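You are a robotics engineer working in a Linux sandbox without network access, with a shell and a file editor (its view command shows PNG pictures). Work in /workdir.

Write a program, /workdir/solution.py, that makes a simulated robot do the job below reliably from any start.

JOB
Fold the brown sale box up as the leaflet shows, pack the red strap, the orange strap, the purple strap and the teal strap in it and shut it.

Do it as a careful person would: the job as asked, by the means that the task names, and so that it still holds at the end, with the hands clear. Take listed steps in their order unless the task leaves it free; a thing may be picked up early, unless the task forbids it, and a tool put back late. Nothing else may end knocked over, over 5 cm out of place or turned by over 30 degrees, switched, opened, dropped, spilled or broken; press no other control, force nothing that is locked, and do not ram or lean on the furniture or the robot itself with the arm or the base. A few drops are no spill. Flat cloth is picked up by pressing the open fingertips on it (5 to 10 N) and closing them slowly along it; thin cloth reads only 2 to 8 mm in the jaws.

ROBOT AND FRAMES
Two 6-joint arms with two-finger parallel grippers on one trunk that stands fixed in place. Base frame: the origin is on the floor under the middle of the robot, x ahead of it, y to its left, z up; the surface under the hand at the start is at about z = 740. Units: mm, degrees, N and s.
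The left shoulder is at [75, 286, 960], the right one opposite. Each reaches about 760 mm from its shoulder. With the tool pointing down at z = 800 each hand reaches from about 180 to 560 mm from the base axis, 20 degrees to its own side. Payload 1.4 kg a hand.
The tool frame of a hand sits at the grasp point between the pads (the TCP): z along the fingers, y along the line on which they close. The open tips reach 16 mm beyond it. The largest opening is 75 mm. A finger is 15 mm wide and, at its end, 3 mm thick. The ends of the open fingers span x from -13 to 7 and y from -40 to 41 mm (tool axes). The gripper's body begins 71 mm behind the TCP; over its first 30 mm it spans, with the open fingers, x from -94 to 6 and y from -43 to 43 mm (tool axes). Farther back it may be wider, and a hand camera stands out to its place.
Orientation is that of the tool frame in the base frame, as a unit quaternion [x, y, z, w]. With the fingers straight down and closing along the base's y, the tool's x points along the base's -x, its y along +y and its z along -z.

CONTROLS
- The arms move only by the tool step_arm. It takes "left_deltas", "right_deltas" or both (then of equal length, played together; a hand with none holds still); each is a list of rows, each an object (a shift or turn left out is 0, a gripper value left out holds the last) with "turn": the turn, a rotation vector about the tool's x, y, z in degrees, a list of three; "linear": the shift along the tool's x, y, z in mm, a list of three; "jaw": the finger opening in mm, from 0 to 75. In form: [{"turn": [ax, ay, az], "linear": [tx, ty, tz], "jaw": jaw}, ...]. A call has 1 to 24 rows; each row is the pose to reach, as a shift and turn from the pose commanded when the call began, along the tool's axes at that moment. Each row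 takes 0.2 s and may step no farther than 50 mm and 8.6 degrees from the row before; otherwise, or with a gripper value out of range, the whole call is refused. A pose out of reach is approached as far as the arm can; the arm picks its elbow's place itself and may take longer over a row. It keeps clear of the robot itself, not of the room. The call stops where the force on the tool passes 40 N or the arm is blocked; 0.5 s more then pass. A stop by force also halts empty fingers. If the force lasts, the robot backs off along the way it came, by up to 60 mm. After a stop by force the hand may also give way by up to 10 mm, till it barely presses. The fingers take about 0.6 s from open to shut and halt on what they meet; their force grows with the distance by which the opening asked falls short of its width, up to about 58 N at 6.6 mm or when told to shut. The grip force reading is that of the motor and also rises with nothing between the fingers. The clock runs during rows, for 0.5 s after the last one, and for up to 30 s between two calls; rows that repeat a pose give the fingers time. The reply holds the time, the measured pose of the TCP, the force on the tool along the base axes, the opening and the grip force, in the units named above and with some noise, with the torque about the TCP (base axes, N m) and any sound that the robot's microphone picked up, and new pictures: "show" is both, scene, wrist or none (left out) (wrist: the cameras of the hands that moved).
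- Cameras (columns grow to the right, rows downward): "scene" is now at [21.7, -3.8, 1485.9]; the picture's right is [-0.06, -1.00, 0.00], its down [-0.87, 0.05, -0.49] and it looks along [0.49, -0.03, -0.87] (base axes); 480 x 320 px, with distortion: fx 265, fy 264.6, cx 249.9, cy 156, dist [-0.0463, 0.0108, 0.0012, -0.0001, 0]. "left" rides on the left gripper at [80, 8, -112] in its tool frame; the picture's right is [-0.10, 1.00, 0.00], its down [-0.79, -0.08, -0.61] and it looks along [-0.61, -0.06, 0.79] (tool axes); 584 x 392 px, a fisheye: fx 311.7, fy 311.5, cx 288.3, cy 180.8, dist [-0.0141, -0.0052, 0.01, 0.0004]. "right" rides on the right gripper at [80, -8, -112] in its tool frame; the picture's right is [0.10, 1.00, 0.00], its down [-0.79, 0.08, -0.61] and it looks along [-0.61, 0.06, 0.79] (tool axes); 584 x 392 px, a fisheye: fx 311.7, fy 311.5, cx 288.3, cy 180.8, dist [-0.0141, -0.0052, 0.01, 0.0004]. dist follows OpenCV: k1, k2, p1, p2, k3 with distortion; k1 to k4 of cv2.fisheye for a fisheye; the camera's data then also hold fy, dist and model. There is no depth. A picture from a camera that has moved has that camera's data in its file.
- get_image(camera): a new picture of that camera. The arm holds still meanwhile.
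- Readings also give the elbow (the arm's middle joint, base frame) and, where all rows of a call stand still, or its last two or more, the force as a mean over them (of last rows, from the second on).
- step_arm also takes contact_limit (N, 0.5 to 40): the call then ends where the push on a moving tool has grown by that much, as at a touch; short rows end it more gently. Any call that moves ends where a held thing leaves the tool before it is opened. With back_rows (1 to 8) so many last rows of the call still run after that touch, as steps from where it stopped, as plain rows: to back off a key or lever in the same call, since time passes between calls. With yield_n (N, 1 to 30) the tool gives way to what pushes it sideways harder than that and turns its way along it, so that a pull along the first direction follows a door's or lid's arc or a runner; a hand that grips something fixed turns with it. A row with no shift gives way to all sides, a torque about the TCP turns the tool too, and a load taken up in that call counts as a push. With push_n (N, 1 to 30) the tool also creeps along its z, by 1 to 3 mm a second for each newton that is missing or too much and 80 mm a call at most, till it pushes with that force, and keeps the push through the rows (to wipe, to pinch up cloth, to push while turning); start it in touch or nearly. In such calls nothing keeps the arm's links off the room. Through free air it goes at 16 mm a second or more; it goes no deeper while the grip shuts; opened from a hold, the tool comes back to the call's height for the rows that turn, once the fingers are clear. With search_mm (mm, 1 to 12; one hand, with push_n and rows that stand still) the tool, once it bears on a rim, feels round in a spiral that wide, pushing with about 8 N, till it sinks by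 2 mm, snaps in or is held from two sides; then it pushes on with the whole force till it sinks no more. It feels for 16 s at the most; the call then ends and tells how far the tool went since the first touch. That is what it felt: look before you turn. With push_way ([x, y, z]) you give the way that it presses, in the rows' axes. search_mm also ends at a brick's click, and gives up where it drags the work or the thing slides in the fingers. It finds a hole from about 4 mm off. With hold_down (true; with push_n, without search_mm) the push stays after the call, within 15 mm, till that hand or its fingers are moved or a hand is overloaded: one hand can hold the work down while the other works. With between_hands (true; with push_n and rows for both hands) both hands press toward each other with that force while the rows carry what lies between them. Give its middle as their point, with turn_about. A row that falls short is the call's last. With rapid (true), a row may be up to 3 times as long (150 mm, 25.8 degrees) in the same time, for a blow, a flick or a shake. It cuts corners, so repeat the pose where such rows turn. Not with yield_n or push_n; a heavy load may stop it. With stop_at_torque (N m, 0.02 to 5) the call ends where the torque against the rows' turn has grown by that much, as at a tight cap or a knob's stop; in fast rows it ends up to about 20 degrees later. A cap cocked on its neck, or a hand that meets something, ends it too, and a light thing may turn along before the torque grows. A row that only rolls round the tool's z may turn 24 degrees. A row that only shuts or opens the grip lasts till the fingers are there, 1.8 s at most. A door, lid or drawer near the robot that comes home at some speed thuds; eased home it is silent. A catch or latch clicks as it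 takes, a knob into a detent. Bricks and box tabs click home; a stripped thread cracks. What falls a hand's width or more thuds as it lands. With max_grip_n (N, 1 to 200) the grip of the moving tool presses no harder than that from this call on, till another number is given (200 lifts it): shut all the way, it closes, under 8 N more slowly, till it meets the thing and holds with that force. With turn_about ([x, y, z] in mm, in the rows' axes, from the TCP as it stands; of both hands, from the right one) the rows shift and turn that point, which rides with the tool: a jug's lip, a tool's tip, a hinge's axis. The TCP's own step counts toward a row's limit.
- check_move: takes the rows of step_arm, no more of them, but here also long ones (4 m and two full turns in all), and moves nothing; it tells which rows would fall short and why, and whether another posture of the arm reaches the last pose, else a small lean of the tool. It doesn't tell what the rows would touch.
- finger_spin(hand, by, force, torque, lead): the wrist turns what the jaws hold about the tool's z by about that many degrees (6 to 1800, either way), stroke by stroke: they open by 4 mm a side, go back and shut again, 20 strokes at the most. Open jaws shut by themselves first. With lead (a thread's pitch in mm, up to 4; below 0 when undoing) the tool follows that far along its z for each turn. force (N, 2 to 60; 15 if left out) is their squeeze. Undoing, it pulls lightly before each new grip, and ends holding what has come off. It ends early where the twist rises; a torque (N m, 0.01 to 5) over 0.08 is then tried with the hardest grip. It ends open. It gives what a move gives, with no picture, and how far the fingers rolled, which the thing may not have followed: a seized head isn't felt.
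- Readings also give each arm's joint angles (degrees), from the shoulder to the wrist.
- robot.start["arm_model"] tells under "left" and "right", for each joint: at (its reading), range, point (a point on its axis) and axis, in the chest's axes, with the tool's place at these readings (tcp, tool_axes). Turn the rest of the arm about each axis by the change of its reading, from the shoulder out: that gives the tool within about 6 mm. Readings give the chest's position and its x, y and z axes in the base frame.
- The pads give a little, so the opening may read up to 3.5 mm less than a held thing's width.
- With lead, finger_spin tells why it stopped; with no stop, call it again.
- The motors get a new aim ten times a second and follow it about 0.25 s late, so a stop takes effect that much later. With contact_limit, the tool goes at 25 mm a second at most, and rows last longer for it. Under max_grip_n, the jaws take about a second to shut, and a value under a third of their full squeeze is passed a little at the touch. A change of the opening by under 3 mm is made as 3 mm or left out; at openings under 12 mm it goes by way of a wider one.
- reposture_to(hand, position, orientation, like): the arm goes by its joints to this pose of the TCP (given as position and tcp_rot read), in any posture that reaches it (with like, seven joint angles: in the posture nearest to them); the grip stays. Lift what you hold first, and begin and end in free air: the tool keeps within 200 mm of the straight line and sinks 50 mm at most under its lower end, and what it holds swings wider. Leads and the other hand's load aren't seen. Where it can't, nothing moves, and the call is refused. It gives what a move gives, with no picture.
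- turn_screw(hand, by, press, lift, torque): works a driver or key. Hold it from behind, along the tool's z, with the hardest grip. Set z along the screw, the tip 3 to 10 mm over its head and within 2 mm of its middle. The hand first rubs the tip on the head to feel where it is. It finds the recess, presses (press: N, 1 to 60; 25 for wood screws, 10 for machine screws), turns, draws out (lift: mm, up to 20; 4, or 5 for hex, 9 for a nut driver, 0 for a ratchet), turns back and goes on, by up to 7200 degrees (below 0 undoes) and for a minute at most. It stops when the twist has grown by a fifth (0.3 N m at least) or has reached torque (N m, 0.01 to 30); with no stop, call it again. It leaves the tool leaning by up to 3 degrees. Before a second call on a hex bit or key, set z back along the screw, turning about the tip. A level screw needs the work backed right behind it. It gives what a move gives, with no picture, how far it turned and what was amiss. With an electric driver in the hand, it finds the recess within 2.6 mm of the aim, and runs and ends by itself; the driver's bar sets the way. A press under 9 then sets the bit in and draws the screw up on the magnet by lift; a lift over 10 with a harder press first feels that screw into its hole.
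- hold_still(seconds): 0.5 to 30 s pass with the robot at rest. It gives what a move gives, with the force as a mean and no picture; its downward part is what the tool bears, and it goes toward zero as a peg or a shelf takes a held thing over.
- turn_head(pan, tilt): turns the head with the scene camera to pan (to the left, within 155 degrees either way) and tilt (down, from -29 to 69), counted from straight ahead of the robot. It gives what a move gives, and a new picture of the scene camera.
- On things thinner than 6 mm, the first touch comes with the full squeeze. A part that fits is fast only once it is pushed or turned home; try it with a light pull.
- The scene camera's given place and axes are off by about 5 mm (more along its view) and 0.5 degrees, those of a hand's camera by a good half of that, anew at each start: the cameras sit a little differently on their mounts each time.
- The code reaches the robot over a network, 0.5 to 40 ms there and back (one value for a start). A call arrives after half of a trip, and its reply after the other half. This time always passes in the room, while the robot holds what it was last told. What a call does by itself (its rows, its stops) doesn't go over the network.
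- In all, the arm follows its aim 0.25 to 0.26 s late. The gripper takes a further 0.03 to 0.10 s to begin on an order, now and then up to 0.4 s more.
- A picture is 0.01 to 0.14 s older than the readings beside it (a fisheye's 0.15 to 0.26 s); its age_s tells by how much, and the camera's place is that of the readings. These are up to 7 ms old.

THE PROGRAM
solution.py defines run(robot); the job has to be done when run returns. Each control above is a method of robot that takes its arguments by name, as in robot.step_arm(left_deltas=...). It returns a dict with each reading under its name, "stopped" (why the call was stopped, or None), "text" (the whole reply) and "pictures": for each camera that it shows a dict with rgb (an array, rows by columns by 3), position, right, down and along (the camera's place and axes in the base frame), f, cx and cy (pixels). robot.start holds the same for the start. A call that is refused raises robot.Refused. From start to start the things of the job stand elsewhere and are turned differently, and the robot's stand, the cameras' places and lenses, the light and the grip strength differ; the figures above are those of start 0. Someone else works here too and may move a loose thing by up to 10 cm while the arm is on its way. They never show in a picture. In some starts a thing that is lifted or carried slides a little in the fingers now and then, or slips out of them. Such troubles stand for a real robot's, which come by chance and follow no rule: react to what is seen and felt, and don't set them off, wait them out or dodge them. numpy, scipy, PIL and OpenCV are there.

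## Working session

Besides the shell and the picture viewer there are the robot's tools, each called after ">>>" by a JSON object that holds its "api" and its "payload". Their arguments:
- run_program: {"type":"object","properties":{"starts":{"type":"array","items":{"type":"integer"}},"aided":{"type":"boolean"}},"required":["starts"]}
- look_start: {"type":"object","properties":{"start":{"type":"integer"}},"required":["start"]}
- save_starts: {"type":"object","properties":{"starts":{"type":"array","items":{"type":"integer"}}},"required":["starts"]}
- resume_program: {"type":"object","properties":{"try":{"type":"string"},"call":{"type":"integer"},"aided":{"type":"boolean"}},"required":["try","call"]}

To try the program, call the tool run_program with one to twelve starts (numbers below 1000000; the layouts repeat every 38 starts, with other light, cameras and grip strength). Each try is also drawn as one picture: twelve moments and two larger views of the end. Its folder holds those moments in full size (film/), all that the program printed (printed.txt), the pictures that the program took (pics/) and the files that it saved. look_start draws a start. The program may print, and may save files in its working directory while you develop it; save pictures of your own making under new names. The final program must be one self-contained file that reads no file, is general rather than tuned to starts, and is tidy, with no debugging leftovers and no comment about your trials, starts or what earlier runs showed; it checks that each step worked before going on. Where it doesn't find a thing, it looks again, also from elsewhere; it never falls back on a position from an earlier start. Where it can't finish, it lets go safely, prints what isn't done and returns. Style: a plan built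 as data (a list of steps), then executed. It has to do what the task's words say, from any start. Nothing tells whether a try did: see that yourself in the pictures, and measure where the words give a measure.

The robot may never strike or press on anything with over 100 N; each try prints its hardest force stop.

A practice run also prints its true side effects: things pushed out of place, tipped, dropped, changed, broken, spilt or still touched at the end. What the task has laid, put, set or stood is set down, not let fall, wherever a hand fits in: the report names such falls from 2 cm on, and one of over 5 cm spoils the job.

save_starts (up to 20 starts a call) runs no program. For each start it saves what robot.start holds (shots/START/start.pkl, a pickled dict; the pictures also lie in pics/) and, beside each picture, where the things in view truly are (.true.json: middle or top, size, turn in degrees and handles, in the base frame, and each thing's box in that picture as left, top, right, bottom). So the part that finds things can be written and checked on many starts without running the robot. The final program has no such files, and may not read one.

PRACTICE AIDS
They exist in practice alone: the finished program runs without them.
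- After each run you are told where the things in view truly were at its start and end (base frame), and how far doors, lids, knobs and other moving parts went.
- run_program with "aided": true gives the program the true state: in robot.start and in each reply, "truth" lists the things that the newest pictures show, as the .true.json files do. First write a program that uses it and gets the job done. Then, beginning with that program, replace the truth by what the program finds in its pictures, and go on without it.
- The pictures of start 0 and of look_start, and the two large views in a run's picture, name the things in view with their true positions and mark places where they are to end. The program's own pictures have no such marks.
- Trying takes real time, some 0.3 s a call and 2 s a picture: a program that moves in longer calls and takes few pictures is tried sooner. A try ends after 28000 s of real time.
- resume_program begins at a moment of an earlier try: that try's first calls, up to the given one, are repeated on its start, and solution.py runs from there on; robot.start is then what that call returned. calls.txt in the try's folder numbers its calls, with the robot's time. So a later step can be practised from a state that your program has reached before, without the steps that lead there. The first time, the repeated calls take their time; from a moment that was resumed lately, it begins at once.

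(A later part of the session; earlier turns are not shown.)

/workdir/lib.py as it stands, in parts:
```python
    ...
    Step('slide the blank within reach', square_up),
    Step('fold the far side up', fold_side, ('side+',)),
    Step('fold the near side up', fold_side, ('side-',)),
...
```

```bash
cd /workdir && sed -n 296,372p src/h_ops.py; cat src/e_world.py
```

```text
        self.hand.go(*[self.pinned(roll, jaw) for jaw in np.linspace(self.hand.width + 4, 75, 4)],
                     self.pinned(0, 75, .5), self.above(70, speed=120), self.watching(), rest=2)

    def lay_over(self, rest, most, force):
        """Sweeps a steep panel over with the outer fingertip on its face, and presses it down with that tip."""
        self.come_down(rest)
        reaches = [self.on_face(angle) - self.pin for angle in (100, 112, 124, 136, 146, 154)]
        path = [(asin(v[2] / np.linalg.norm(v)), np.linalg.norm(v)) for v in reaches]
        path = [*np.linspace((0, 75), path[0], 6)[1:-1], *path]
        self.hand.go(*[self.pinned(roll, jaw, .9, speed=70) for roll, jaw in path], rest=2, max_grip_n=25)
        roll, jaw = path[-1]
        self.hand.go(*[self.outer(angle, roll, jaw, push=-push * Z)
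                       for angle, roll, push in np.linspace((154, roll, 16), (most, 3, force), 6)[1:]], rest=8, max_grip_n=60)
        self.hand.go(self.outer(142, 3, jaw, speed=60), self.outer(120, 3, (jaw + 75) / 2, speed=100),
                     *[self.outer(angle, 3, 75, up, speed=100) for angle, up in ((95, 0), (65, 0), (65, 40))],
                     self.watching(), rest=2)

    def push_over(self, rest, most, force):
        """Does the same with shut fingers and no pin, where the other hand holds the box."""
        self.radius = .76 * self.length
        shut = lambda angle, out=0, up=0, **options: Aim(
            self.on_face(angle) + (2.6 * sin(angle) + out) * self.way + up * Z, self.upright, 0, **options)
        self.hand.go(shut(rest, 20, 40), rest=2)
        self.hand.go(shut(rest, 20, speed=100), rest=1, max_grip_n=30)
        self.hand.go(*[shut(angle, push=-inward * self.way, speed=70) for angle, inward in np.linspace((rest, 0), (138, 2), 7)],
                     shut(most - 4, push=-4 * self.way - 3 * Z), rest=2)
        self.hand.go(*[shut(most, push=-4.5 * self.way - share * force * Z) for share in (.4, .6, .8, 1)], rest=8)
        self.hand.go(*[shut(angle, speed=100) for angle in (most - 8, 125, 105, 85)], shut(65, 8), shut(65, 8, 40),
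                     self.watching(), rest=2)


def bend(job, bender, wanted, most):
    """Bends a panel, by up to `most` degrees, till it rests at the wanted angle or more."""
    name, force = bender.name, 22 if bender.held else 16
    bender.hand.travel(bender.watching())
    job.doubt(name)
    for _ in range(12):
        job.look(bender.hand)
        rest = job.angle(name)
        if rest >= wanted:
            return
        if not is_square(job, 35, 12):
            raise Trouble('the box has slid away')
        job.world.expect(name, rest + 25, 25)
        if rest < 55:
            roll, reached = bender.pry(rest, most)
            if reached - roll > 68 and most > 120:
                reached = bender.close_over(roll, most)
            bender.release(roll)
            job.world.expect(name, max(rest, .5 * reached), 15)
        else:
            (bender.push_over if bender.held else bender.lay_over)(rest, most, force)
            force = min(force + 4, 27)
            job.world.expect(name, 85, 12)
            for ear in family(name)[1:]:
                job.world.expect(ear, -10, 8)
    raise Trouble(f'the {name} panel does not stay up')


def fold_side(job, name):
    bend(job, Bender(job.hold('by the lid'), name, -30, 90, roll=44, held=True), 86, 153)


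def crease_top(job):
    """Bends the top of the front wall, so that it gives first later on and a fingertip gets under the inner wall."""
    bend(job, Bender(job.alone(job.hand(FRONT_END)), 'top', -25, 0, roll=40), 12, 56)


def crease_on_lid(job, name, along, body, wanted, most):
    bend(job, Bender(job.alone(job.hand(LID_END)), name, along, body, roll=44), wanted, most)


def tuck_ear(job, side, end):
    """Turns an ear in: one finger swings it square, then the other takes it round against the side wall."""
    mark = '+' if side > 0 else '-'
    name, most = ('back ear' if end == LID_END else 'front ear') + mark, 164
    hand = job.hold('by the front' if end == LID_END else 'by the lid')

CELL = 3.
GRID = np.stack(np.meshgrid(np.arange(100, 860, CELL), np.arange(-620, 620, CELL), [0], indexing='ij'), -1)[:, :, 0]
STRAP_RADIUS, STRAP_HEIGHT = 25., 20.
NARROW = 425.  # The least room to the left in which the arms can work.


class World:
    """What is known of the box and of the robot's own errors, as one Kalman filter."""
    BOX, SCENE = slice(0, 3), slice(27, 33)
    OFFSET = {'left': slice(3, 9), 'right': slice(9, 15)}
    REST = {'left': slice(15, 21), 'right': slice(21, 27)}
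    CREASE = {name: 32 + k for k, name in enumerate(NAMES) if k}
    REST_SPREAD = vec(1.2, 1.2, 1.2, .004, .004, .004)
    SURE = np.radians(3)

    def __init__(self, start):
        self.chain = {hand: Chain(start, hand) for hand in HANDS}
        self.mount = {hand: np.zeros(6) for hand in HANDS}
        self.seen_at = {hand: np.zeros(6) for hand in HANDS}
        self.x, self.mirror = np.zeros(32 + len(NAMES)), 1
        offsets = np.radians([1, 1, 1.5, 2.5, 2, 2])
        self.P = np.diag(np.r_[30, 30, .1, offsets, offsets, self.REST_SPREAD, self.REST_SPREAD,
                               5, 5, 8, .01, .01, .01, [.003] * (len(NAMES) - 1)] ** 2)

    def box(self, x=None):
        """The box frame; mirrored if the lid lies to the robot's right, so that +x always points away."""
        x = self.x if x is None else x
        return TABLE @ frame(expm(Z * x[2]) * (1, self.mirror, 1), (x[0], x[1], 0))

    def angles(self, x=None):
        x = self.x if x is None else x
        return {name: np.degrees(x[i]) for name, i in self.CREASE.items()}

    def tool(self, hand, q, x=None):
        """True pose of the tool at joint readings q."""
        x = self.x if x is None else x
        return nudge(self.chain[hand].forward(q + x[self.OFFSET[hand]])[0], x[self.REST[hand]])

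    def joints(self, hand, T, q=None, firm=200):
        """Joint readings that truly put the tool at T, and the room left to the limits."""
        offset, T = self.x[self.OFFSET[hand]], nudge(T, -self.x[self.REST[hand]])
        q, room = self.chain[hand].solve(T, None if q is None else q + offset, offset, firm)
        return q - offset, room

    def loosen(self, shift=3., turn=1.5):
        self.P[self.BOX, self.BOX] += np.diag(vec(shift, shift, np.radians(turn)) ** 2)

    def expect(self, name, angle, spread):
        i = self.CREASE[name]
        self.P[i], self.P[:, i] = 0, 0
        self.x[i], self.P[i, i] = np.radians(angle), np.radians(spread) ** 2

    def camera(self, view, x=None):
        """True pose of a view's camera, the point about which its errors turn it, and how it
        moves with the filter's state."""
        x = self.x if x is None else x
        follows = np.zeros((6, len(x)))
        if view.hand is None:
            follows[:, self.SCENE] = np.eye(6)
            pose = nudge(view.pose, x[self.SCENE])
            return pose, pose[:3, 3], follows
        follows[:, self.OFFSET[view.hand]] = self.chain[view.hand].forward(view.q + x[self.OFFSET[view.hand]])[1]
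        follows[:, self.REST[view.hand]] = np.eye(6)
        T = self.tool(view.hand, view.q, x)
        return T @ nudge(view.on_tool, self.mount[view.hand]), T[:3, 3], follows

    def calibrate_mount(self, views):
        """Places a hand's camera on its tool by where the open fingertips show in its pictures."""
        ends = [vec(6.3, side * (views[0].jaw / 2 + 1.7), 15) for side in (-1, 1)]
        pixels = lambda d: views[0].project(apply(inv(nudge(views[0].on_tool, np.r_[d, 0, 0, 0])), ends))
        found = [[p for p in (view.finger_end(guess) for view in views) if p is not None] for guess in pixels([0] * 3)]
        if all(found):
            found, d = np.array([np.median(f, 0) for f in found]), np.zeros(3)
            for _ in range(3):
                J = np.array([(pixels(d + step) - pixels(d)).ravel() for step in np.eye(3)]).T
                d += np.linalg.solve(J.T @ J + .02 * np.eye(3), J.T @ (found - pixels(d)).ravel() - .02 * d)
            self.mount[views[0].hand][:3] = d

    def unsure(self):
        return [name for name, i in self.CREASE.items() if self.P[i, i] > self.SURE ** 2]

    def marks(self, x=None, which=slice(None)):
        """Places, outward ways and panel normals of the outline marks, in the box frame."""
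        panels = placed(self.angles(x))
        T = np.array([panels[name] for name in NAMES])[MARK_PANEL[which]]
        turned = lambda v: np.einsum('nij,nj->ni', T[:, :3, :3], v[which])
        return turned(MARKS) + T[:, :3, 3], turned(MARK_OUT), T[:, :3, 2]

    def outline(self, view, x, names):
        """The marks of these panels that stand out from what is behind them: numbers, places, pixels,
        outward normals in the picture, and whether it is the bare background that is behind them."""
        marks = np.flatnonzero(np.isin(MARK_PANEL, [NAMES.index(name) for name in names]))
        to_camera = inv(self.camera(view, x)[0]) @ self.box(x)
        eye, (P, out, up) = inv(to_camera)[:3, 3], self.marks(x, marks)
        across = unit(np.cross(np.cross(up, out), P - eye))
        across *= np.sign((across * out).sum(1))[:, None]
        P += up * (CARD / 2 * np.sign((across * up).sum(1)))[:, None]
        step = across * np.linalg.norm(P - eye, axis=1)[:, None]
        behind = first_hit(placed(self.angles(x)), eye, np.r_[P + .004 * step, P + .02 * step]).reshape(2, -1).min(0)
        pixels = view.project(apply(to_camera, P))
        normals = unit(view.project(apply(to_camera, P + across)) - pixels)
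        return [a[behind > 1.025] for a in (marks, apply(self.box(x), P), pixels, normals, np.isinf(behind))]

    def slopes(self, view, x, P, marks, normals):
        """How the marks move along their normals in the picture with the filter's state."""
        camera, centre, follows = self.camera(view, x)
        pixels = lambda P: (view.project(apply(inv(camera), P)) * normals).sum(1)
        now = pixels(P)
        g = np.array([(pixels(P + .1 * axis) - now) / .1 for axis in np.eye(3)]).T
        box, panels = self.box(x), placed(self.angles(x))
        J = -np.c_[g, np.cross(P - centre, g)] @ follows
        J[:, :2], J[:, 2] = g[:, :2], np.cross(P - box[:3, 3], g)[:, 2]
        for name, i in self.CREASE.items():
            _, crease, way, _ = PANELS[name]
            T = box @ panels[name]
            moves = np.isin(MARK_PANEL[marks], [NAMES.index(n) for n in family(name)])
            axis = self.mirror * T[:3, :3] @ np.cross(way, Z)
            J[:, i] = moves * (np.cross(P - apply(T, (*crease, CARD / 2)), g) @ axis)
        return J

    def age(self, hand, q):
        """The part of an arm's error that the joint offsets leave over fades as the arm moves."""
        keep, i = np.exp(-np.linalg.norm(q - self.seen_at[hand]) / .5), self.REST[hand]
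        self.x[i] *= keep
        self.P[i] *= keep
        self.P[:, i] *= keep
        self.P[i, i] += (1 - keep ** 2) * np.diag(self.REST_SPREAD ** 2)
        self.seen_at[hand] = q

    def fit(self, view, x):
        """Best state for this view, searched from x; its covariance; the share of the outline that
        shows where it should.  Panels on unsure creases are left out."""
        known, names = np.linalg.inv(self.P), set(NAMES).difference(*map(family, self.unsure()))
        for most in (36, 24, 14, 8, 5, 3, 3):
            *found, bare = self.outline(view, x, names)
            marks, P, pixels, normals = (a[bare] for a in found)
            if not len(marks):
                return x, self.P, 0
            J = self.slopes(view, x, P, marks, normals)
            reach = np.clip(2 + 3 * np.sqrt(np.einsum('ij,jk,ik->i', J, self.P, J)), 3, most)
            miss, found, in_view = view.card_edges(pixels, normals, reach)
            J, miss, reach, step = J[found], miss[found], reach[found], np.zeros(len(x))
            for tight in (1.5, 2.5, 4, 5):
                weight = 1 / (1 + ((miss - J @ step) / np.maximum(.8, reach / tight)) ** 2)
                weight /= np.maximum(1, reach / 4) ** 2
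                spread = np.linalg.inv(known + J.T @ (J * weight[:, None]))
                step = spread @ (J.T @ (weight * miss) - known @ (x - self.x))
            x = x + step
        return x, (spread + spread.T) / 2, (np.abs(miss - J @ step) < 1.5).sum() / max(in_view.sum(), 30)

    def search_crease(self, view, x, name):
        """The angle at which the edges of a panel, and of those on it, show best, if need be a few pixels
        beside their place; None if none stands out."""
        i, x = self.CREASE[name], x.copy()
        names = set(family(name)).difference(*[family(n) for n in self.unsure() if n in family(name)[1:]])
        expected, spread = np.degrees(self.x[i]), np.degrees(np.sqrt(self.P[i, i]))
        angles, scores = np.arange(max(expected - 2.5 * spread, -35), expected + 2.5 * spread, 1.5), []
        for angle in angles:
            x[i] = np.radians(angle)
            pixels, normals, bare = self.outline(view, x, names)[2:]
            scores.append([np.nansum(view.edge_strength(pixels + shift * normals, normals, bare) - .35)
                           - .5 * ((angle - expected) / spread) ** 2 - .1 * abs(shift) for shift in (0, -2, 2, -4, 4, -6, 6)])
        scores = np.array(scores)
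        return next((angles[best.argmax()] for best in (scores[:, 0], scores.max(1)) if best.max() > 3), None)

    def update(self, view):
        """Takes a view in, if the box shows in it about where it should."""
        if view.hand:
            self.age(view.hand, view.q)
        x, spread, share = self.fit(view, self.x)
        unsure = self.unsure()
        if share > .5 and unsure:
            for name in unsure:
                angle = None if name in sum((family(n)[1:] for n in self.unsure()), []) else self.search_crease(view, x, name)
                if angle is not None:
                    self.expect(name, angle, 2)
                    x[self.CREASE[name]] = np.radians(angle)
            x, spread, share = self.fit(view, x)
        if share > .5:
            self.x, self.P = x, spread
        return share > .5

    def from_above(self, view, layer, level=0, grid=GRID):
        """A layer of the view as it would lie on the grid at this height over the table."""
        points = apply(inv(self.camera(view)[0]) @ TABLE, grid + level * Z)
        return view.sample(layer, view.project(points), 0) * (points[..., 2] > 0)

    def search_box(self, view, turns):
        """Puts the box where its shape, turned by one of these angles, covers the most card in the view."""
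        card, half = np.float32(self.from_above(view, view.mask('card')) - .4), 130
        around = np.stack(np.meshgrid(*[CELL * np.arange(-half, half + 1)] * 2, [0], indexing='ij'), -1).reshape(-1, 3)
        eye = apply(inv(self.box()), self.camera(view)[0][:3, 3])
        shape = np.isfinite(first_hit(placed(self.angles()), eye, around * (1, self.mirror, 1)))
        shape = np.float32(shape.reshape(2 * half + 1, -1))
        shape = 2 * shape - cv2.dilate(shape, np.ones((15, 15)))
        turned = lambda turn: cv2.warpAffine(shape, cv2.getRotationMatrix2D((half, half), turn, 1), shape.shape)
        scores = np.array([cv2.filter2D(card, -1, turned(turn), borderType=cv2.BORDER_CONSTANT) for turn in turns])
        k, row, column = np.unravel_index(scores.argmax(), scores.shape)
        yaw = wrap(turns[k])
        if abs(yaw) > 90:
            yaw, self.mirror = wrap(yaw + 180), -self.mirror
        self.x[self.BOX] = *GRID[row, column, :2], np.radians(yaw)
        self.loosen(8, 3)

    def find_strap(self, view, colour, close=False):
        """Middle of the coiled strap of this colour on the table, or None.  In a close, clear view
        its width tells its distance better than the height of the camera does."""
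        def footprint(grid, band):
            levels = STRAP_HEIGHT * (vec(.2, .8) if close else vec(.5))
            layers = [np.float32(self.from_above(view, mask, level, grid) > .5) for level in levels]
            return np.min([cv2.morphologyEx(layer, cv2.MORPH_CLOSE, np.ones((band, band))) for layer in layers], 0)

        mask, radius = view.mask(colour), CELL * np.hypot(*np.mgrid[-16:17, -16:17])
        disc, ring = radius < STRAP_RADIUS, (radius > STRAP_RADIUS + 14) & (radius < STRAP_RADIUS + 23)
        score = cv2.filter2D(footprint(GRID, 3), -1, disc / disc.sum() - 2 * ring / ring.sum())
        black = np.float32((view.hsv[..., 2] < .35) & (view.own == 0) & (mask == 0))
        score -= cv2.filter2D(self.from_above(view, black), -1, (radius < 48) / (radius < 48).sum())
        if score.max() < .55:
            return None
        best = GRID[np.unravel_index(score.argmax(), score.shape)]
        eye = self.camera(view)[0][:3, 3] * (1, 1, 0)
        around = np.stack(np.meshgrid(*[np.arange(-46, 47)] * 2, [0]), -1)[:, :, 0]
        sight = frame(rot(Z, bearing(best - eye)), best)
        cells = around[(footprint(apply(sight, around), 7) > 0) & (np.linalg.norm(around, axis=2) < STRAP_RADIUS + 14)]
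        scale = np.clip(2 * STRAP_RADIUS / (np.ptp(cells[:, 1]) + 1), .75, 1.25) if close else 1
        return eye + scale * (apply(sight, (cells.min(0) + cells.max(0)) / 2) - eye)

    def bare_table(self, view, known):
        """The x of the table's front edge, the y of its left end (a wall stands there), and for each
        cell the distance to anything that is neither bare table nor on the known cells."""
        saturation, value = (self.from_above(view, view.hsv[..., k]) for k in (1, 2))
        grey, xs, ys = (saturation < .12) & (value > .1), GRID[:, 0, 0], GRID[0, :, 1]
        shade = np.log(np.where(grey, value, np.nan))

        def straight_edges(shade, least):
            step = np.abs(shade[4:] - shade[:-4])
            return (np.nan_to_num(step) > least).sum(1) > .6 * np.maximum(np.isfinite(step).sum(1), 60)

        edge = xs[4:][straight_edges(shade[:, np.abs(ys) < 380], .06) & (xs[4:] < self.x[0] - SIDE)].max(initial=xs[0])
        ends = ys[4:][straight_edges(shade[xs > 560].T, .05) & (ys[4:] > NARROW - 30)]
        near = np.linalg.norm(GRID[..., :2] - self.x[:2], axis=2) < 350
        bare = known | grey & (np.abs(value / np.median(value[grey & near & (xs[:, None] > edge)]) - 1) < .3)
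        return edge, max(min(ends, default=0), NARROW), CELL * cv2.distanceTransform(np.uint8(bare), cv2.DIST_L2, 5)
```

```bash
cd /workdir && cat src/f_hand.py src/c_model.py src/x_dev.py
```

```text
class Aim:
    """Where a fingertip is to be and how the tool is to stand, the opening, and the force with
    which the tip is to press.  finger: -1 or 1 for the tip on that side of the tool's y, 0 for
    the point between the tips.  span: the opening that the jaws will truly have, if it differs."""

    def __init__(self, tip, R, jaw, finger=0, push=(0, 0, 0), span=None, speed=200):
        self.tip, self.R, self.jaw, self.push, self.speed = vec(*tip), R, np.clip(jaw, 0, 75), vec(*push), speed
        self.point = vec(lowest_corner(R), finger * (self.jaw if span is None else span) / 2, 16)

    def pose(self, within):
        return within @ frame(self.R, self.tip - self.R @ self.point) @ handed(within)


def lowest_corner(R):
    """Tool x of the place on a fingertip's end that meets the table first."""
    return 1.2 - np.clip(35 * R[2, 0], -5.2, 5.2)


class Hand:
    """Moves one arm to true poses: its joint offsets, friction and softness are made up for.
    Aims are in the box frame unless another is named."""
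    LAG = np.radians([.22, .9, .55, .55, .48, .42])
    STIFF = vec(80, 80, 80, 10, 10, 10) * 1000

    def __init__(self, robot, world, name):
        self.robot, self.world, self.name, self.chain = robot, world, name, world.chain[name]
        self.other = self.post = self.carries = None
        self.clicks, self.jaw, self.in_step = 0, 75., False
        self.read(robot.start)
        self.forget()

    def read(self, reply):
        get = lambda key: reply[f'{self.name}_{key}']
        self.reading = frame(Rotation.from_quat(get('tcp_rot')).as_matrix(), get('position'))
        self.q = self.chain.solve(self.reading, np.radians(get('joint angles'))[Chain.JOINTS], np.full(6, -1.))[0]
        self.width, self.force = get('grip_width'), vec(*get('force'))

    def forget(self):
        """Gives up the goal: the arm is to stay where it is."""
        self.goal, self.sent, self.lag, self.load, self.push = self.q, self.q, np.zeros(6), np.zeros(6), np.zeros(3)

    def command_anew(self):
        """Rows count from the last command, which is unknown at the start and after a stop: this sets it."""
        T = self.chain.forward(self.sent)[0]
        try:
            self.read(self.robot.reposture_to(
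                hand=self.name, position=T[:3, 3].tolist(), like=np.insert(np.degrees(self.sent), 2, 0).tolist(),
                orientation=Rotation.from_matrix(T[:3, :3]).as_quat().tolist()))
            self.in_step = True
        except self.robot.Refused:
            pass

    def frame(self, within):
        return self.world.box() if within is None else within

    def tip(self, aim, within=None):
        """Where the point of the tool that this aim speaks of is now."""
        within = self.frame(within)
        return apply(inv(within) @ self.world.tool(self.name, self.q) @ handed(within), aim.point)

    def from_shoulder(self, place, within=None):
        return vec(*place) - apply(inv(self.frame(within)), self.chain.points[0])

    def outward(self, place, within=None):
        return bearing(self.from_shoulder(place, within))

    def room(self, aims, within=None):
        """Degrees that the joints have to spare at the worst of these aims."""
        q, least = None, np.inf
        for aim in aims:
            q, room = self.world.joints(self.name, aim.pose(self.frame(within)), q)
            least = min(least, room)
        return least

    def choose(self, options, aims_for, within=None):
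        """The first option whose aims the arm reaches with room to spare, else the best one."""
        rooms = []
        for option in options:
            rooms.append(self.room(aims_for(option), within))
            if rooms[-1] > 5:
                break
        if max(rooms) < -3:
            raise Trouble(f'the {self.name} hand does not reach that far')
        return options[int(np.argmax(rooms))]

    def rows(self, aims, within=None, rest=3, exact=True):
        """Joint commands and openings that lead through the aims and rest there for some rows.  The
        jaws answer sooner than the arm, so they get their orders a row later."""
        within, commands, jaws = self.frame(within), [], [self.jaw]
        goal, lag, load, push = self.goal, self.lag, self.load, self.push
        for aim in aims:
            start, end = self.world.tool(self.name, goal), aim.pose(within)
            point = apply(handed(within), aim.point)
            a, b, turn = apply(start, point), apply(end, point), gap(end, start)[3:]
            first, change, touches = push, within[:3, :3] @ aim.push - push, not push.any()
            count = int(np.ceil(max(1, np.linalg.norm(change) / (3.5 if touches else 8),
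                                    5 * np.linalg.norm(b - a) / aim.speed,
                                    np.degrees(np.linalg.norm(turn)) / min(7, aim.speed / 10))))
            for part in np.arange(1, count + 1) / count:
                R, push = expm(turn * part) @ start[:3, :3], first + change * part ** (1 + touches)
                T = frame(R, a + (b - a) * part - R @ point)
                q, room = self.world.joints(self.name, T, goal, 200 if exact else 40)
                if exact and room < -8:
                    raise Trouble(f'the {self.name} hand does not reach that far')
                q = np.clip(q, *(self.chain.limits + np.radians([1, -1])).T)
                bend = self.chain.forward(q)[1].T @ np.r_[push, np.cross(R @ point, push)] / self.STIFF
                goal, load, lag = q, bend, np.clip(lag + 3 * (q + bend - goal - load), -self.LAG, self.LAG)
                commands.append(goal + load + lag)
                jaws.append(aim.jaw)
        self.goal, self.lag, self.load, self.push, self.jaw, self.post = goal, lag, load, push, jaws[-1], None
        rest = max(rest, jaws[-1] != jaws[-2])
        return list(zip(commands + commands[-1:] * rest, jaws + jaws[-1:] * rest))

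    def go(self, *aims, within=None, rest=3, **options):
        play({self: self.rows(aims, within, rest)}, **options)

    def travel(self, aim, within=None, rest=3):
        """Up, over the box and down to the aim; the wrist turns the way round that its joints allow."""
        start, end = self.world.tool(self.name, self.goal), aim.pose(self.frame(within))
        a, b = (apply(inv(TABLE) @ T, (lowest_corner(T), 0, 16)) for T in (start, end))
        rows = self.rows([Aim(a, start[:3, :3], self.jaw)], TABLE, 0) if self.push.any() else []
        if np.linalg.norm(gap(end, start) * (1, 1, 0, 60, 60, 60)) > 45:
            line, marks = np.linspace(a, b, 7), apply(inv(TABLE) @ self.world.box(), self.world.marks()[0])
            near = np.linalg.norm(marks[:, None, :2] - line[:, :2], axis=2).min(1) < 110
            lift = lambda p: np.r_[p[:2], max(p[2], marks[near, 2].max(initial=40) + 30)]
            joints = np.linspace(self.goal, self.world.joints(self.name, end)[0], 7)
            turns = [self.world.tool(self.name, q)[:3, :3] for q in joints]
            ways = zip(np.linspace(lift(a), lift(b), 7), turns, [self.jaw] + 6 * [aim.jaw])
            rows += self.rows([Aim(*way) for way in ways], TABLE, 0, exact=False)
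        play({self: rows + self.rows([aim], within, rest)})

    def settle(self, good=1., tries=2):
        """Works off what friction has left of the way to the goal."""
        for _ in range(tries):
            J, short, lag = self.chain.forward(self.q)[1], self.goal - self.q, self.sent - self.q
            if np.linalg.norm(J[:3] @ short) < good:
                break
            way, matters = np.sign(short), np.abs(short) * np.linalg.norm(J[:3], axis=0) > .4
            self.lag = np.where(matters, way * np.maximum(way * lag, .8 * self.LAG), lag - short)
            play({self: [(self.goal + self.lag, self.jaw)] * 3})

    def wait(self, rows, **options):
        play({self: [(self.sent, self.jaw)] * rows}, **options)

    def view(self):
        return Picture(self.robot.get_image(camera=self.name)['pictures'][self.name], self)


def play(rows, **options):
    """Sends joint commands for one hand or both.  Card that slides out from between the fingers
    stops the rows, and so may a lagging arm; then they are taken up again."""
    first, lagged = next(iter(rows)), False
    while any(rows.values()):
        for hand in (first, first.other):
            if not hand.in_step:
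                hand.command_anew()
        deltas, sent, left = {}, {hand: hand.sent for hand in rows}, []
        while len(left) < 24 and any(rows.values()):
            whole = True
            for hand, commands in rows.items():
                q, jaw = commands[0] if commands else (sent[hand], hand.jaw)
                d = gap(hand.chain.forward(q)[0], hand.chain.forward(sent[hand])[0])
                parts = int(max(np.linalg.norm(d[:3]) / 48, np.degrees(np.linalg.norm(d[3:])) / 8.3)) + 1
                sent[hand], whole = sent[hand] + (q - sent[hand]) / parts, whole and parts == 1
                D = inv(hand.chain.forward(hand.sent)[0]) @ hand.chain.forward(sent[hand])[0]
                deltas.setdefault(hand.name + '_deltas', []).append(
                    dict(linear=D[:3, 3].tolist(), turn=np.degrees(logm(D[:3, :3])).tolist(), jaw=float(jaw)))
            left.append(rows)
            rows = {hand: commands[whole:] for hand, commands in rows.items()}
        reply = first.robot.step_arm(**deltas, **options)
        first.read(reply), first.other.read(reply)
        first.clicks += len(re.findall('click', ''.join(re.findall('heard.*', reply['text']))))
        for hand in rows:
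            hand.sent = sent[hand]
        stop = reply['stopped'] or next(iter(re.findall('.*out of reach.*', reply['text'])), None)
        if stop:
            first.in_step = first.other.in_step = False
            lags = 'blocked' in stop and not lagged and all(np.linalg.norm(hand.force) < 15 for hand in rows)
            row, lagged = re.search(r'row (\d+)', stop), lagged or lags
            if not (row and (lags or 'held thing left' in stop)):
                for hand in rows:
                    hand.forget()
                raise Trouble(stop)
            rows = left[min(int(row[1]), len(left)) - 1]
            for hand, commands in rows.items():
                hand.sent = commands[0][0] if commands else hand.sent

# The blank, flat, in the box frame: origin on the table under the middle of the base, the lid
# toward +y.  A panel is (parent, point on its crease, way from the crease to the panel, outline).
CARD = 2.8
SIDE, EAR, FRONT, TOP, INNER, BACK, LID, FLAP, WING = 81.5, 83.1, 86.7, 135.6, 142.3, 86.6, 135.6, 298.6, 77.2
SIDE_EDGE, INNER_EDGE, FLAP_EDGE, WING_EDGE = 131., 188.5, 339., 118.


def both_sides(half):
    return half + [(-x, y) for x, y in half[::-1]]


PANELS = {
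    'base': (None, None, None, both_sides([(SIDE, -FRONT), (SIDE, BACK)])),
    'front': ('base', (0, -FRONT), -Y, both_sides([(82.5, -TOP), (82.5, -FRONT)])),
    'top': ('front', (0, -TOP), -Y, both_sides([(79, -INNER), (79, -TOP)])),
    'inner': ('top', (0, -INNER), -Y, both_sides([(76.5, -INNER_EDGE), (79, -INNER)])),
    'back': ('base', (0, BACK), Y, both_sides([(82.5, BACK), (82.5, LID)])),
    'lid': ('back', (0, LID), Y, both_sides([(WING, LID), (WING, FLAP)])),
    'flap': ('lid', (0, FLAP), Y, both_sides([(73, FLAP), (61, FLAP_EDGE)]))}
for mark, s in (('+', 1), ('-', -1)):
    for name, parent, crease, way, outline in (
            ('side', 'base', (SIDE, 0), s * X,
             [(SIDE, -EAR), (SIDE_EDGE, -EAR), (SIDE_EDGE, EAR), (SIDE, EAR)]),
            ('front ear', 'side' + mark, (0, -EAR), -Y,
             [(84.5, -EAR), (84.5, -141.3), (119.5, -141.3), (129.3, -123), (129.3, -EAR)]),
            ('back ear', 'side' + mark, (0, EAR), Y,
             [(84.5, EAR), (84.5, 139.5), (119.2, 139.5), (129.2, 120), (129.2, EAR)]),
            ('wing', 'lid', (WING, 0), s * X,
             [(WING, 140), (88.5, 146), (98, 155), (109.8, 171.5), (WING_EDGE, 187), (WING_EDGE, 276), (WING, 289.8)])):
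        PANELS[name + mark] = (parent, (s * crease[0], crease[1]), way, [(s * x, y) for x, y in outline])
NAMES = list(PANELS)


def placed(angles):
    """Where each panel of the flat blank gets to when its creases stand at these angles."""
    out = {}
    for name, (parent, crease, way, _) in PANELS.items():
        out[name] = np.eye(4)
        if parent:
            pivot, R = vec(*crease, CARD / 2), rot(np.cross(way, Z), angles.get(name, 0.))
            out[name] = out[parent] @ frame(R, pivot - R @ pivot)
    return out


def family(name):
    return [name] + [n for child in NAMES if PANELS[child][0] == name for n in family(child)]


def outline_marks(spacing=5.):
    """Points along all panel edges (flat blank), their outward normals and panel numbers; each panel's bounds."""
    points, normals, owners, walls = [], [], [], []
    for k, name in enumerate(NAMES):
        corners = np.array([(*c, CARD / 2) for c in PANELS[name][3]])
        walls.append([])
        for a, b in zip(corners, np.roll(corners, -1, 0)):
            out = unit(np.cross(b - a, Z))
            out *= np.sign(out @ (a - corners.mean(0)))
            walls[k].append((*out[:2], out @ a))
            count = int(np.linalg.norm(b - a) / spacing)
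            for t in (np.arange(count) + .5) / max(count, 1):
                points.append(a + (b - a) * t), normals.append(out), owners.append(k)
    return np.array(points), np.array(normals), np.array(owners), [np.array(w) for w in walls]


MARKS, MARK_OUT, MARK_PANEL, WALLS = outline_marks()


def first_hit(panels, eye, targets):
    """How far along the rays from the eye through the targets the box is met (1: at the target)."""
    depth = np.full(len(targets), np.inf)
    for k, name in enumerate(NAMES):
        back = inv(panels[name])
        e, d = apply(back, eye), (targets - eye) @ back[:3, :3].T
        for level in (0, CARD / 2, CARD):
            t = (level - e[2]) / np.where(np.abs(d[:, 2]) < 1e-9, 1e-9, d[:, 2])
            xy = e[:2] + t[:, None] * d[:, :2]
            hit = (t > 0) & (t < depth) & (xy @ WALLS[k][:, :2].T <= WALLS[k][:, 2]).all(1)
            depth[hit] = t[hit]
    return depth

import pickle,copy
np.set_printoptions(precision=1,suppress=True,linewidth=200)
TN={'left side':'side-','right side':'side+','left front ear':'front ear-','right front ear':'front ear+','left back ear':'back ear-','right back ear':'back ear+','front wall':'front','wall top':'top','inner wall':'inner','back wall':'back','lid':'lid','left lid wing':'wing-','right lid wing':'wing+','lid flap':'flap'}
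SH=dict(zip(TN.values(),'S- S+ FE- FE+ BE- BE+ F T I B L W- W+ FL'.split()))
LOG=open('log.txt','w'); VERB=[0]
def note(*a): print(*a,file=LOG,flush=True)
class Spy:
    def __init__(s,robot):
        s.r=robot; s.start=robot.start; s.Refused=robot.Refused; s.raw={}; s.box=None; s.n=0; s.t=0; s.shown={}; s.things={}; s.mirror=1; s.see(robot.start)
    @property
    def ang(s): return {(k if s.mirror>0 else k.translate({43:45,45:43})):v for k,v in s.raw.items()}
    def see(s,r):
        s.t=r.get('time_s',s.t)
        for t in r.get('truth',[]):
            n=t['name'][15:]
            if t['name']=='brown sale box':
                s.box=t
                if s.n==0: s.mirror=1 if abs(t['yaw'])<90 else -1
            elif n in TN and 'now' in t: s.raw[TN[n]]=t['now']
            elif t['name'].endswith(' strap') and 'centre' in t: s.things[t['name'][:-6]]=t
        for l in r.get('text','').split('\n'):
            if any(w in l for w in ('reach','heard')): note('   !!',l.replace('out of reach, approached as far as the arm can','OOR')[:130])
        if r.get('stopped'): note('   !! stop',s.n,r['stopped'][:75],*['%s %s F%s'%(h[0],r[h+'_position'],r[h+'_force']) for h in HANDS if h in r['stopped'] and 'held' not in r['stopped']])
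    def __getattr__(s,k):
        def f(**kw):
            s.n+=1; r=getattr(s.r,k)(**kw); s.see(r); s.last=r; return r
        return f
    def news(s):
        ch={k:v for k,v in s.ang.items() if abs(v-s.shown.get(k,0))>1.4}; s.shown.update(ch)
        return ' '.join('%s %.0f'%(SH[k],v) for k,v in ch.items())+(' tilt%d'%s.box['tilt'] if s.box and s.box['tilt'] else '')
    def truth(s):
        b=s.box; return vec(*b['centre'][:2],wrap(b['yaw']+(s.mirror<0)*180)) if b else np.zeros(3)
SPY=[None]; VIEWS=[]; OFF=[np.zeros(3)]
def boxerr(w): return w.x[:3]*(1,1,57.3)-SPY[0].truth()
_update=World.update
def update(w,view):
    S=SPY[0]; uns=w.unsure(); pre={k:copy.deepcopy(v) for k,v in w.__dict__.items() if k!='chain'}; shares=[]; fit=w.fit
    def spyfit(v,x): o=fit(v,x); shares.append(o[2]); return o
    w.fit=spyfit; ok=_update(w,view); del w.fit
    a=w.angles(); T=S.ang; e=boxerr(w)
    VIEWS.append(dict(pre=pre,view={k:(v if k!='data' else {**v,'rgb':None}) for k,v in view.__dict__.items() if k in('data','hand','q','jaw','on_tool','pose')},png=cv2.imencode('.jpg',np.asarray(view.data['rgb'])[...,::-1],[1,98,cv2.IMWRITE_JPEG_SAMPLING_FACTOR,cv2.IMWRITE_JPEG_SAMPLING_FACTOR_444])[1],own=np.packbits(view.own),ang=T,box=S.truth(),x=w.x.copy()))
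    bad=[k for k in a if k in T and abs(a[k]-T[k])>5 and k not in w.unsure() and k not in uns]
    note('  v%d %s %s%s box %s err %s'%(len(VIEWS)-1,(view.hand or 's')[0],'/'.join('%.2f'%x for x in shares),'' if ok else ' FAIL',w.x[:3]*(1,1,57.3),e),' '.join('%s %s(%.0f)'%(SH[k],'?' if k in w.unsure() else '%.0f'%a[k],T.get(k,-99)) for k in uns),'| off:'*bool(bad),' '.join('%s %.0f(%.0f)'%(SH[k],a[k],T[k]) for k in bad))
    if ok: OFF[0]=e
    S.news(); return ok
World.update=update
_find=World.find_strap
def find_strap(w,view,colour,close=False):
    p=_find(w,view,colour,close); q=_find(w,view,colour) if close and p is not None else None; t=SPY[0].things.get(colour); note('  strap',colour,(view.hand or 's')[0],p if p is None else p[:2],'' if q is None else 'plane%s'%(q-p)[:2],t and (t['centre'],t['tilt'])); return p
World.find_strap=find_strap
_go=Hand.go
def go_(h,*aims,**k):
    _go(h,*aims,**k); S=SPY[0]; w=h.world; nw=S.news(); d=OFF[0]-boxerr(w)
    if nw or VERB[0] or aims[-1].push.any():
        a=copy.copy(aims[-1]); a.point=a.point*(1,0,1)+Y*np.sign(a.point[1])*h.width/2; W=h.frame(k.get('within'))
        note('    %d %s d%s F%s w%.0f g%.0f %s%s'%(S.n,h.name[0],h.tip(a,k.get('within'))-a.tip,(W[:3,:3].T@h.force).round(0),h.width,S.last.get(h.name+'_grasp_force',0),'box%+.0f%+.0f%+.0f° '%tuple(d) if np.abs(d).max()>2 else '',nw))
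Hand.go=go_
def snapshot(job,k):
    S=job.robot
    st=dict(k=k,start={k:S.start[k] for k in ('arm_model','chest axes','chest position')},w={k:v for k,v in job.world.__dict__.items() if k!='chain'},spy={k:getattr(S,k) for k in ('n','raw','box','things','mirror')},off=OFF[0],
        job={k:v for k,v in job.__dict__.items() if k not in('robot','world','left','right','hands','seen')})
    st['job']['bare']=None if job.bare is None else np.minimum(job.bare,255).astype(np.uint8)
    for h in job.hands: st[h.name]={k:v for k,v in h.__dict__.items() if k not in('robot','world','chain','other')}
    pickle.dump(st,open('s%02d.pkl'%k,'wb'))
def restore(robot):
    if STATE: robot.start.update({k:v for k,v in STATE['start'].items() if k not in robot.start})
    S=SPY[0]=Spy(robot)
    if STATE: rd=Hand.read; Hand.read=lambda h,r:h.__dict__.update(STATE[h.name])
    job=Job(S)
    if STATE:
        Hand.read=rd; S.__dict__.update(STATE['spy']); job.world.__dict__.update(STATE['w']); job.__dict__.update(STATE['job']); OFF[0]=STATE['off']
        if job.bare is not None: job.bare=job.bare.astype(float)
        for h in job.hands: h.__dict__.update(STATE[h.name])
    return job
_print=print
def print(*a,**k):
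    _print(*a,**k)
    if 'file' not in k: note(*a)
def steps(job,first,last):
    S=job.robot
    for k in range(first,min(last+1,len(PLAN))):
        snapshot(job,k); note('== %d %s | call %d t%.0f'%(k,PLAN[k].text,S.n,S.t),'edge %s end %s work %s'%(job.edge,job.end,job.work) if k==1 else '')
        if not carry_out(job,PLAN[k]): print('FAILED',k,PLAN[k].text); return False
    snapshot(job,k+1); note('== %d | call %d t%.0f'%(k+1,S.n,S.t)); return True
def run(robot):
    job=restore(robot)
    try: go(job,STATE['k'] if STATE else 0)
    finally: pickle.dump((job.robot.start['arm_model'],job.robot.start['chest axes'],job.robot.start['chest position'],VIEWS),open('views.pkl','wb'))
```

```bash
cd /workdir && for r in runs/113_start* runs/112_start*; do echo $r; awk '/^== /{k=$2} k>=3&&k<=4' $r/log.txt | grep -E '^==|  v[0-9]' | sed 's/box \[[^]]*\]//; s/err \[[^]]*\]//; s/  */ /g' | cut -c1-70 | tr '\n' ';' | sed 's/ [lr] [0-9./]* / /g; s/fold the//g; s/| call [0-9]* t[0-9]*//g'; echo; done
```

```text
runs/113_start20
== 3  far side up  ; v14 ; v15 ; v16 S+ 2(0) ; v17 S+ 2(2) ; v18 S+ 30(29) ; v19 S+ 60(57) ; v20 S+ 80(81) FE+ -8(-7) BE+ -6(-7) ; v21 S+ 86(87) FE+ -15(-14) BE+ -12(-14) ;== 4  near side up  ; v22 ; v23 S- 23(23) ; v24 S- 44(45) ; v25 S- 76(76) ; v26 S- 84(84) FE- ?(-9) BE- -10(-9) ; v27 S- 87(88) FE- ?(-16) BE- -17(-17) ;
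runs/113_start21
== 3  far side up  ; v15 ; v16 ; v17 S+ 27(27) ; v18 S+ 54(53) ; v19 S+ 79(77) ; v20 S+ 85(85) FE+ -7(-8) BE+ -8(-8) ; v21 S+ 88(88) FE+ -13(-13) BE+ -13(-13) ;== 4  near side up  ; v22 ; v23 S- 22(24) ; v24 S- 41(42) ; v25 S- 76(77) ; v26 S- 84(84) FE- ?(-9) BE- -10(-9) ; v27 S- 87(88) FE- ?(-14) BE- -15(-14) ;
runs/113_start23
== 3  far side up  ; v16 ; v17 ; v18 S+ 16(16) ; v19 S+ 38(37) ; v20 S+ 75(74) ; v21 S+ 83(84) FE+ -8(-7) BE+ -7(-7) ; v22 S+ 87(87) FE+ -14(-12) BE+ -11(-12) ;== 4  near side up  ; v23 ; v24 S- 21(23) ; v25 S- 43(44) ; v26 S- 75(77) ; v27 S- 84(84) FE- ?(-8) BE- -8(-8) ; v28 S- 87(88) FE- ?(-14) BE- -14(-14) ;
runs/113_start24
== 3  far side up  ; v11 ; v12 ; v13 S+ 30(28) ; v14 S+ 58(55) ; v15 S+ 89(81) FE+ -14(-6) BE+ -1(-6) ;== 4  near side up  ; v16 | off: S+ 88(81) FE+ -13(-6) BE+ -1(-6); v17 S- 15(20) | off: S+ 88(81) FE+ -13(-6); v18 S- 26(31) | off: S+ 88(81) FE+ -13(-6); v19 S- 41(45) | off: S+ 88(81) FE+ -13(-6); v20 S- 71(75) | off: S+ 88(81) FE+ -13(-6); v21 S- 80(84) FE- -4(-8) BE- -10(-8) | off: S+ 88(81) FE+; v22 S- 85(87) FE- ?(-13) BE- -15(-13) | off: S+ 87(81) FE; v23 S- 90(89) FE- ?(-17) BE- -18(-17) | off: S+ 87(81) FE;
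runs/113_start31
== 3  far side up  ; v12 ; v13 ; v14 S+ 1(0) ; v15 S+ 20(18) ; v16 S+ 35(33) ; v17 S+ 74(73) ; v18 S+ 83(83) FE+ -8(-7) BE+ -6(-7) ; v19 S+ 86(87) FE+ -12(-12) BE+ -11(-12) ;== 4  near side up  ; v20 ; v21 S- 24(25) ; v22 S- 46(47) ; v23 S- 77(78) ; v24 S- 81(85) FE- ?(-9) BE- -9(-10) ; v25 S- 87(88) FE- ?(-15) BE- -15(-16) ;
runs/113_start35
== 3  far side up  ; v11 ; v12 ; v13 S+ 7(1) ; v14 S+ 30(28) ; v15 S+ 58(57) ; v16 S+ 82(81) FE+ -6(-6) BE+ -5(-6) ; v17 S+ 85(86) FE+ -10(-10) BE+ -9(-10) ; v18 S+ 86(88) FE+ -14(-15) BE+ -13(-15) ; v19 S+ 88(89) FE+ -17(-17) BE+ -16(-18) ;== 4  near side up  ; v20 ; v21 S- 21(22) ; v22 S- 36(38) ; v23 S- 72(73) ; v24 S- 75(84) FE- -1(-8) BE- -8(-8) ; v25 S- 84(87) FE- ?(-14) BE- -14(-14) ; v26 S- 88(89) FE- ?(-19) BE- -19(-19) ;
runs/112_start10
== 3  far side up  ; v11 ; v12 ; v13 S+ 2(0) ; v14 S+ 29(26) ; v15 S+ 53(51) ; v16 s 0.98/0.99 S+ 57(51) ; v17 ; v18 S+ 54(51) ; v19 S+ 78(75) ; v20 S+ 89(84) FE+ -15(-8) BE+ -3(-8) ;== 4  near side up  ; v21 | off: S+ 89(84) FE+ -14(-8); v22 S- 17(20) | off: FE+ -14(-8); v23 S- 29(31) | off: FE+ -14(-8); v24 S- 45(47) | off: FE+ -14(-8); v25 S- 74(76) | off: S+ 89(84) FE+ -14(-8); v26 S- 80(84) FE- -5(-8) BE- -8(-8) | off: FE+ -14(-8); v27 S- 84(87) FE- ?(-14) BE- -14(-14) | off: FE+ -14(-8); v28 S- 85(89) FE- ?(-18) BE- -17(-18) | off: FE+ -14(-8); v29 S- 88(91) FE- ?(-23) BE- -22(-23) | off: FE+ -13(-8);
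runs/112_start17
== 3  far side up  ; v11 ; v12 ; v13 S+ 27(29) ; v14 S+ 57(56) ; v15 S+ 80(81) FE+ -5(-4) BE+ -4(-4) ; v16 S+ 86(86) FE+ -8(-10) BE+ -9(-10) ; v17 S+ 88(88) FE+ -14(-13) BE+ -12(-13) ;== 4  near side up  ; v18 ; v19 S- 23(25) ; v20 S- 44(46) ; v21 S- 76(76) ; v22 S- 84(84) FE- ?(-8) BE- -9(-9) ; v23 S- 87(87) FE- ?(-13) BE- -13(-14) ;
runs/112_start20

runs/112_start23
== 3  far side up  ; v15 ; v16 ; v17 S+ 2(0) ; v18 S+ 26(26) ; v19 S+ 55(54) ; v20 S+ 80(82) FE+ -5(-6) BE+ -6(-7) ; v21 S+ 85(86) FE+ -11(-11) BE+ -11(-12) ; v22 S+ 88(88) FE+ -15(-14) BE+ -13(-14) ;== 4  near side up  ; v23 ; v24 S- 23(23) ; v25 S- 43(43) ; v26 S- 75(77) ; v27 S- 84(85) FE- ?(-9) BE- -8(-9) ; v28 S- 87(88) FE- ?(-15) BE- -15(-15) ;
runs/112_start24

runs/112_start35
== 3  far side up  ; v11 ; v12 ; v13 S+ 29(28) ; v14 S+ 57(56) ; v15 S+ 82(82) FE+ -8(-7) BE+ -7(-7) ; v16 S+ 85(87) FE+ -13(-12) BE+ -12(-12) ; v17 S+ 88(89) FE+ -17(-17) BE+ -16(-17) ;== 4  near side up  ; v18 ; v19 S- 24(25) ; v20 S- 45(46) ; v21 S- 76(78) ; v22 S- 75(84) FE- -10(-8) BE- -7(-8) ; v23 S- 76(88) FE- -4(-16) BE- -14(-16) ; v24 S- 88(90) FE- ?(-19) BE- -18(-19) ;
```

```bash
cd /workdir && cat vw.py; ls *.py; grep -n "v1[4-6] " runs/113_start24/log.txt; grep -n "v\(19\|20\|21\) " runs/112_start10/log.txt
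```

```text
"""vw.py RUN VIEW [scale]: overlay of the estimated outline (after update) on a logged view"""
import sys,pickle,importlib.util,cv2,numpy as np
import os; os.system('cat /workdir/src/[a-i]_*.py > /workdir/lib.py')
from lib import *
def load(run):
    m,a,p,V=pickle.load(open(run+'/views.pkl','rb')); return dict(arm_model=m,**{'chest axes':a,'chest position':p}),V
def rebuild(start,v):
    w=World(start); w.__dict__.update({k:(x.copy() if hasattr(x,'copy') else x) for k,x in v['pre'].items() if k!='fit'})
    data=dict(v['view']['data']); data['rgb']=cv2.imdecode(v['png'],1)[...,::-1]
    P=Picture(data); P.__dict__.update({k:x for k,x in v['view'].items() if k!='data'})
    P.own=np.unpackbits(v['own'])[:P.own.size].reshape(P.own.shape)
    return w,P
def draw(w,P,x,s=2):
    im=cv2.resize(np.uint8(P.rgb[...,::-1]),None,fx=s,fy=s,interpolation=cv2.INTER_CUBIC)
    m,_,px,n,bare=w.outline(P,x,NAMES)
    for p,b in zip(px,bare): cv2.circle(im,tuple(int(c) for c in (p+.5)*s),1,(0,255,0) if b else (255,0,255),-1)
    return im
if __name__=='__main__':
    start,V=load(sys.argv[1]); ims=[]
    for k in sys.argv[2].split(','):
        v=V[int(k)]; w,P=rebuild(start,v); x=v['x'].copy()
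        if len(sys.argv)>3:
            for n,a in v['ang'].items(): x[w.CREASE[n]]=np.radians(a)
        ims.append(draw(w,P,x,2 if ',' not in sys.argv[2] else 1.2))
    H=max(i.shape[0] for i in ims); ims=[np.pad(i,((0,H-i.shape[0]),(0,0),(0,0))) for i in ims]
    cv2.imwrite('v/o.png',np.hstack(ims))
cam.py
cut.py
dbg.py
e.py
ed.py
ev.py
ex.py
fr.py
geo.py
kin.py
lay.py
lib.py
lib0.py
lib1.py
lib_old.py
mont.py
off.py
ov.py
reach.py
rect.py
show.py
solution.py
stiff.py
t1.py
t10.py
t2.py
t3.py
t4.py
t5.py
t6.py
t7.py
t8.py
t9.py
tk.py
vw.py
50:  v14 r 0.98/0.99 box [434.8 -81.2  -0.3] err [  9.8 -15.2  -1.3] S+ 58(55)  
54:  v15 r 0.85/0.92 box [436.5 -78.6  -0.2] err [ 12.5 -12.6  -1.2] S+ 89(81) FE+ -14(-6) BE+ -1(-6)  
56:  v16 r 0.94 box [431.9 -78.1  -0.8] err [  7.9 -12.1  -1.8]  | off: S+ 88(81) FE+ -13(-6) BE+ -1(-6)
52:  v19 l 0.98/0.99 box [391.2  25.7  -0.5] err [-3.8 -4.3 -1.5] S+ 78(75)  
56:  v20 l 1.00/0.95 box [391.8  23.6  -0.7] err [-2.2 -6.4 -1.7] S+ 89(84) FE+ -15(-8) BE+ -3(-8)  
58:  v21 l 0.97 box [388.5  22.9  -0.6] err [-5.5 -7.1 -1.6]  | off: S+ 89(84) FE+ -14(-8)
```

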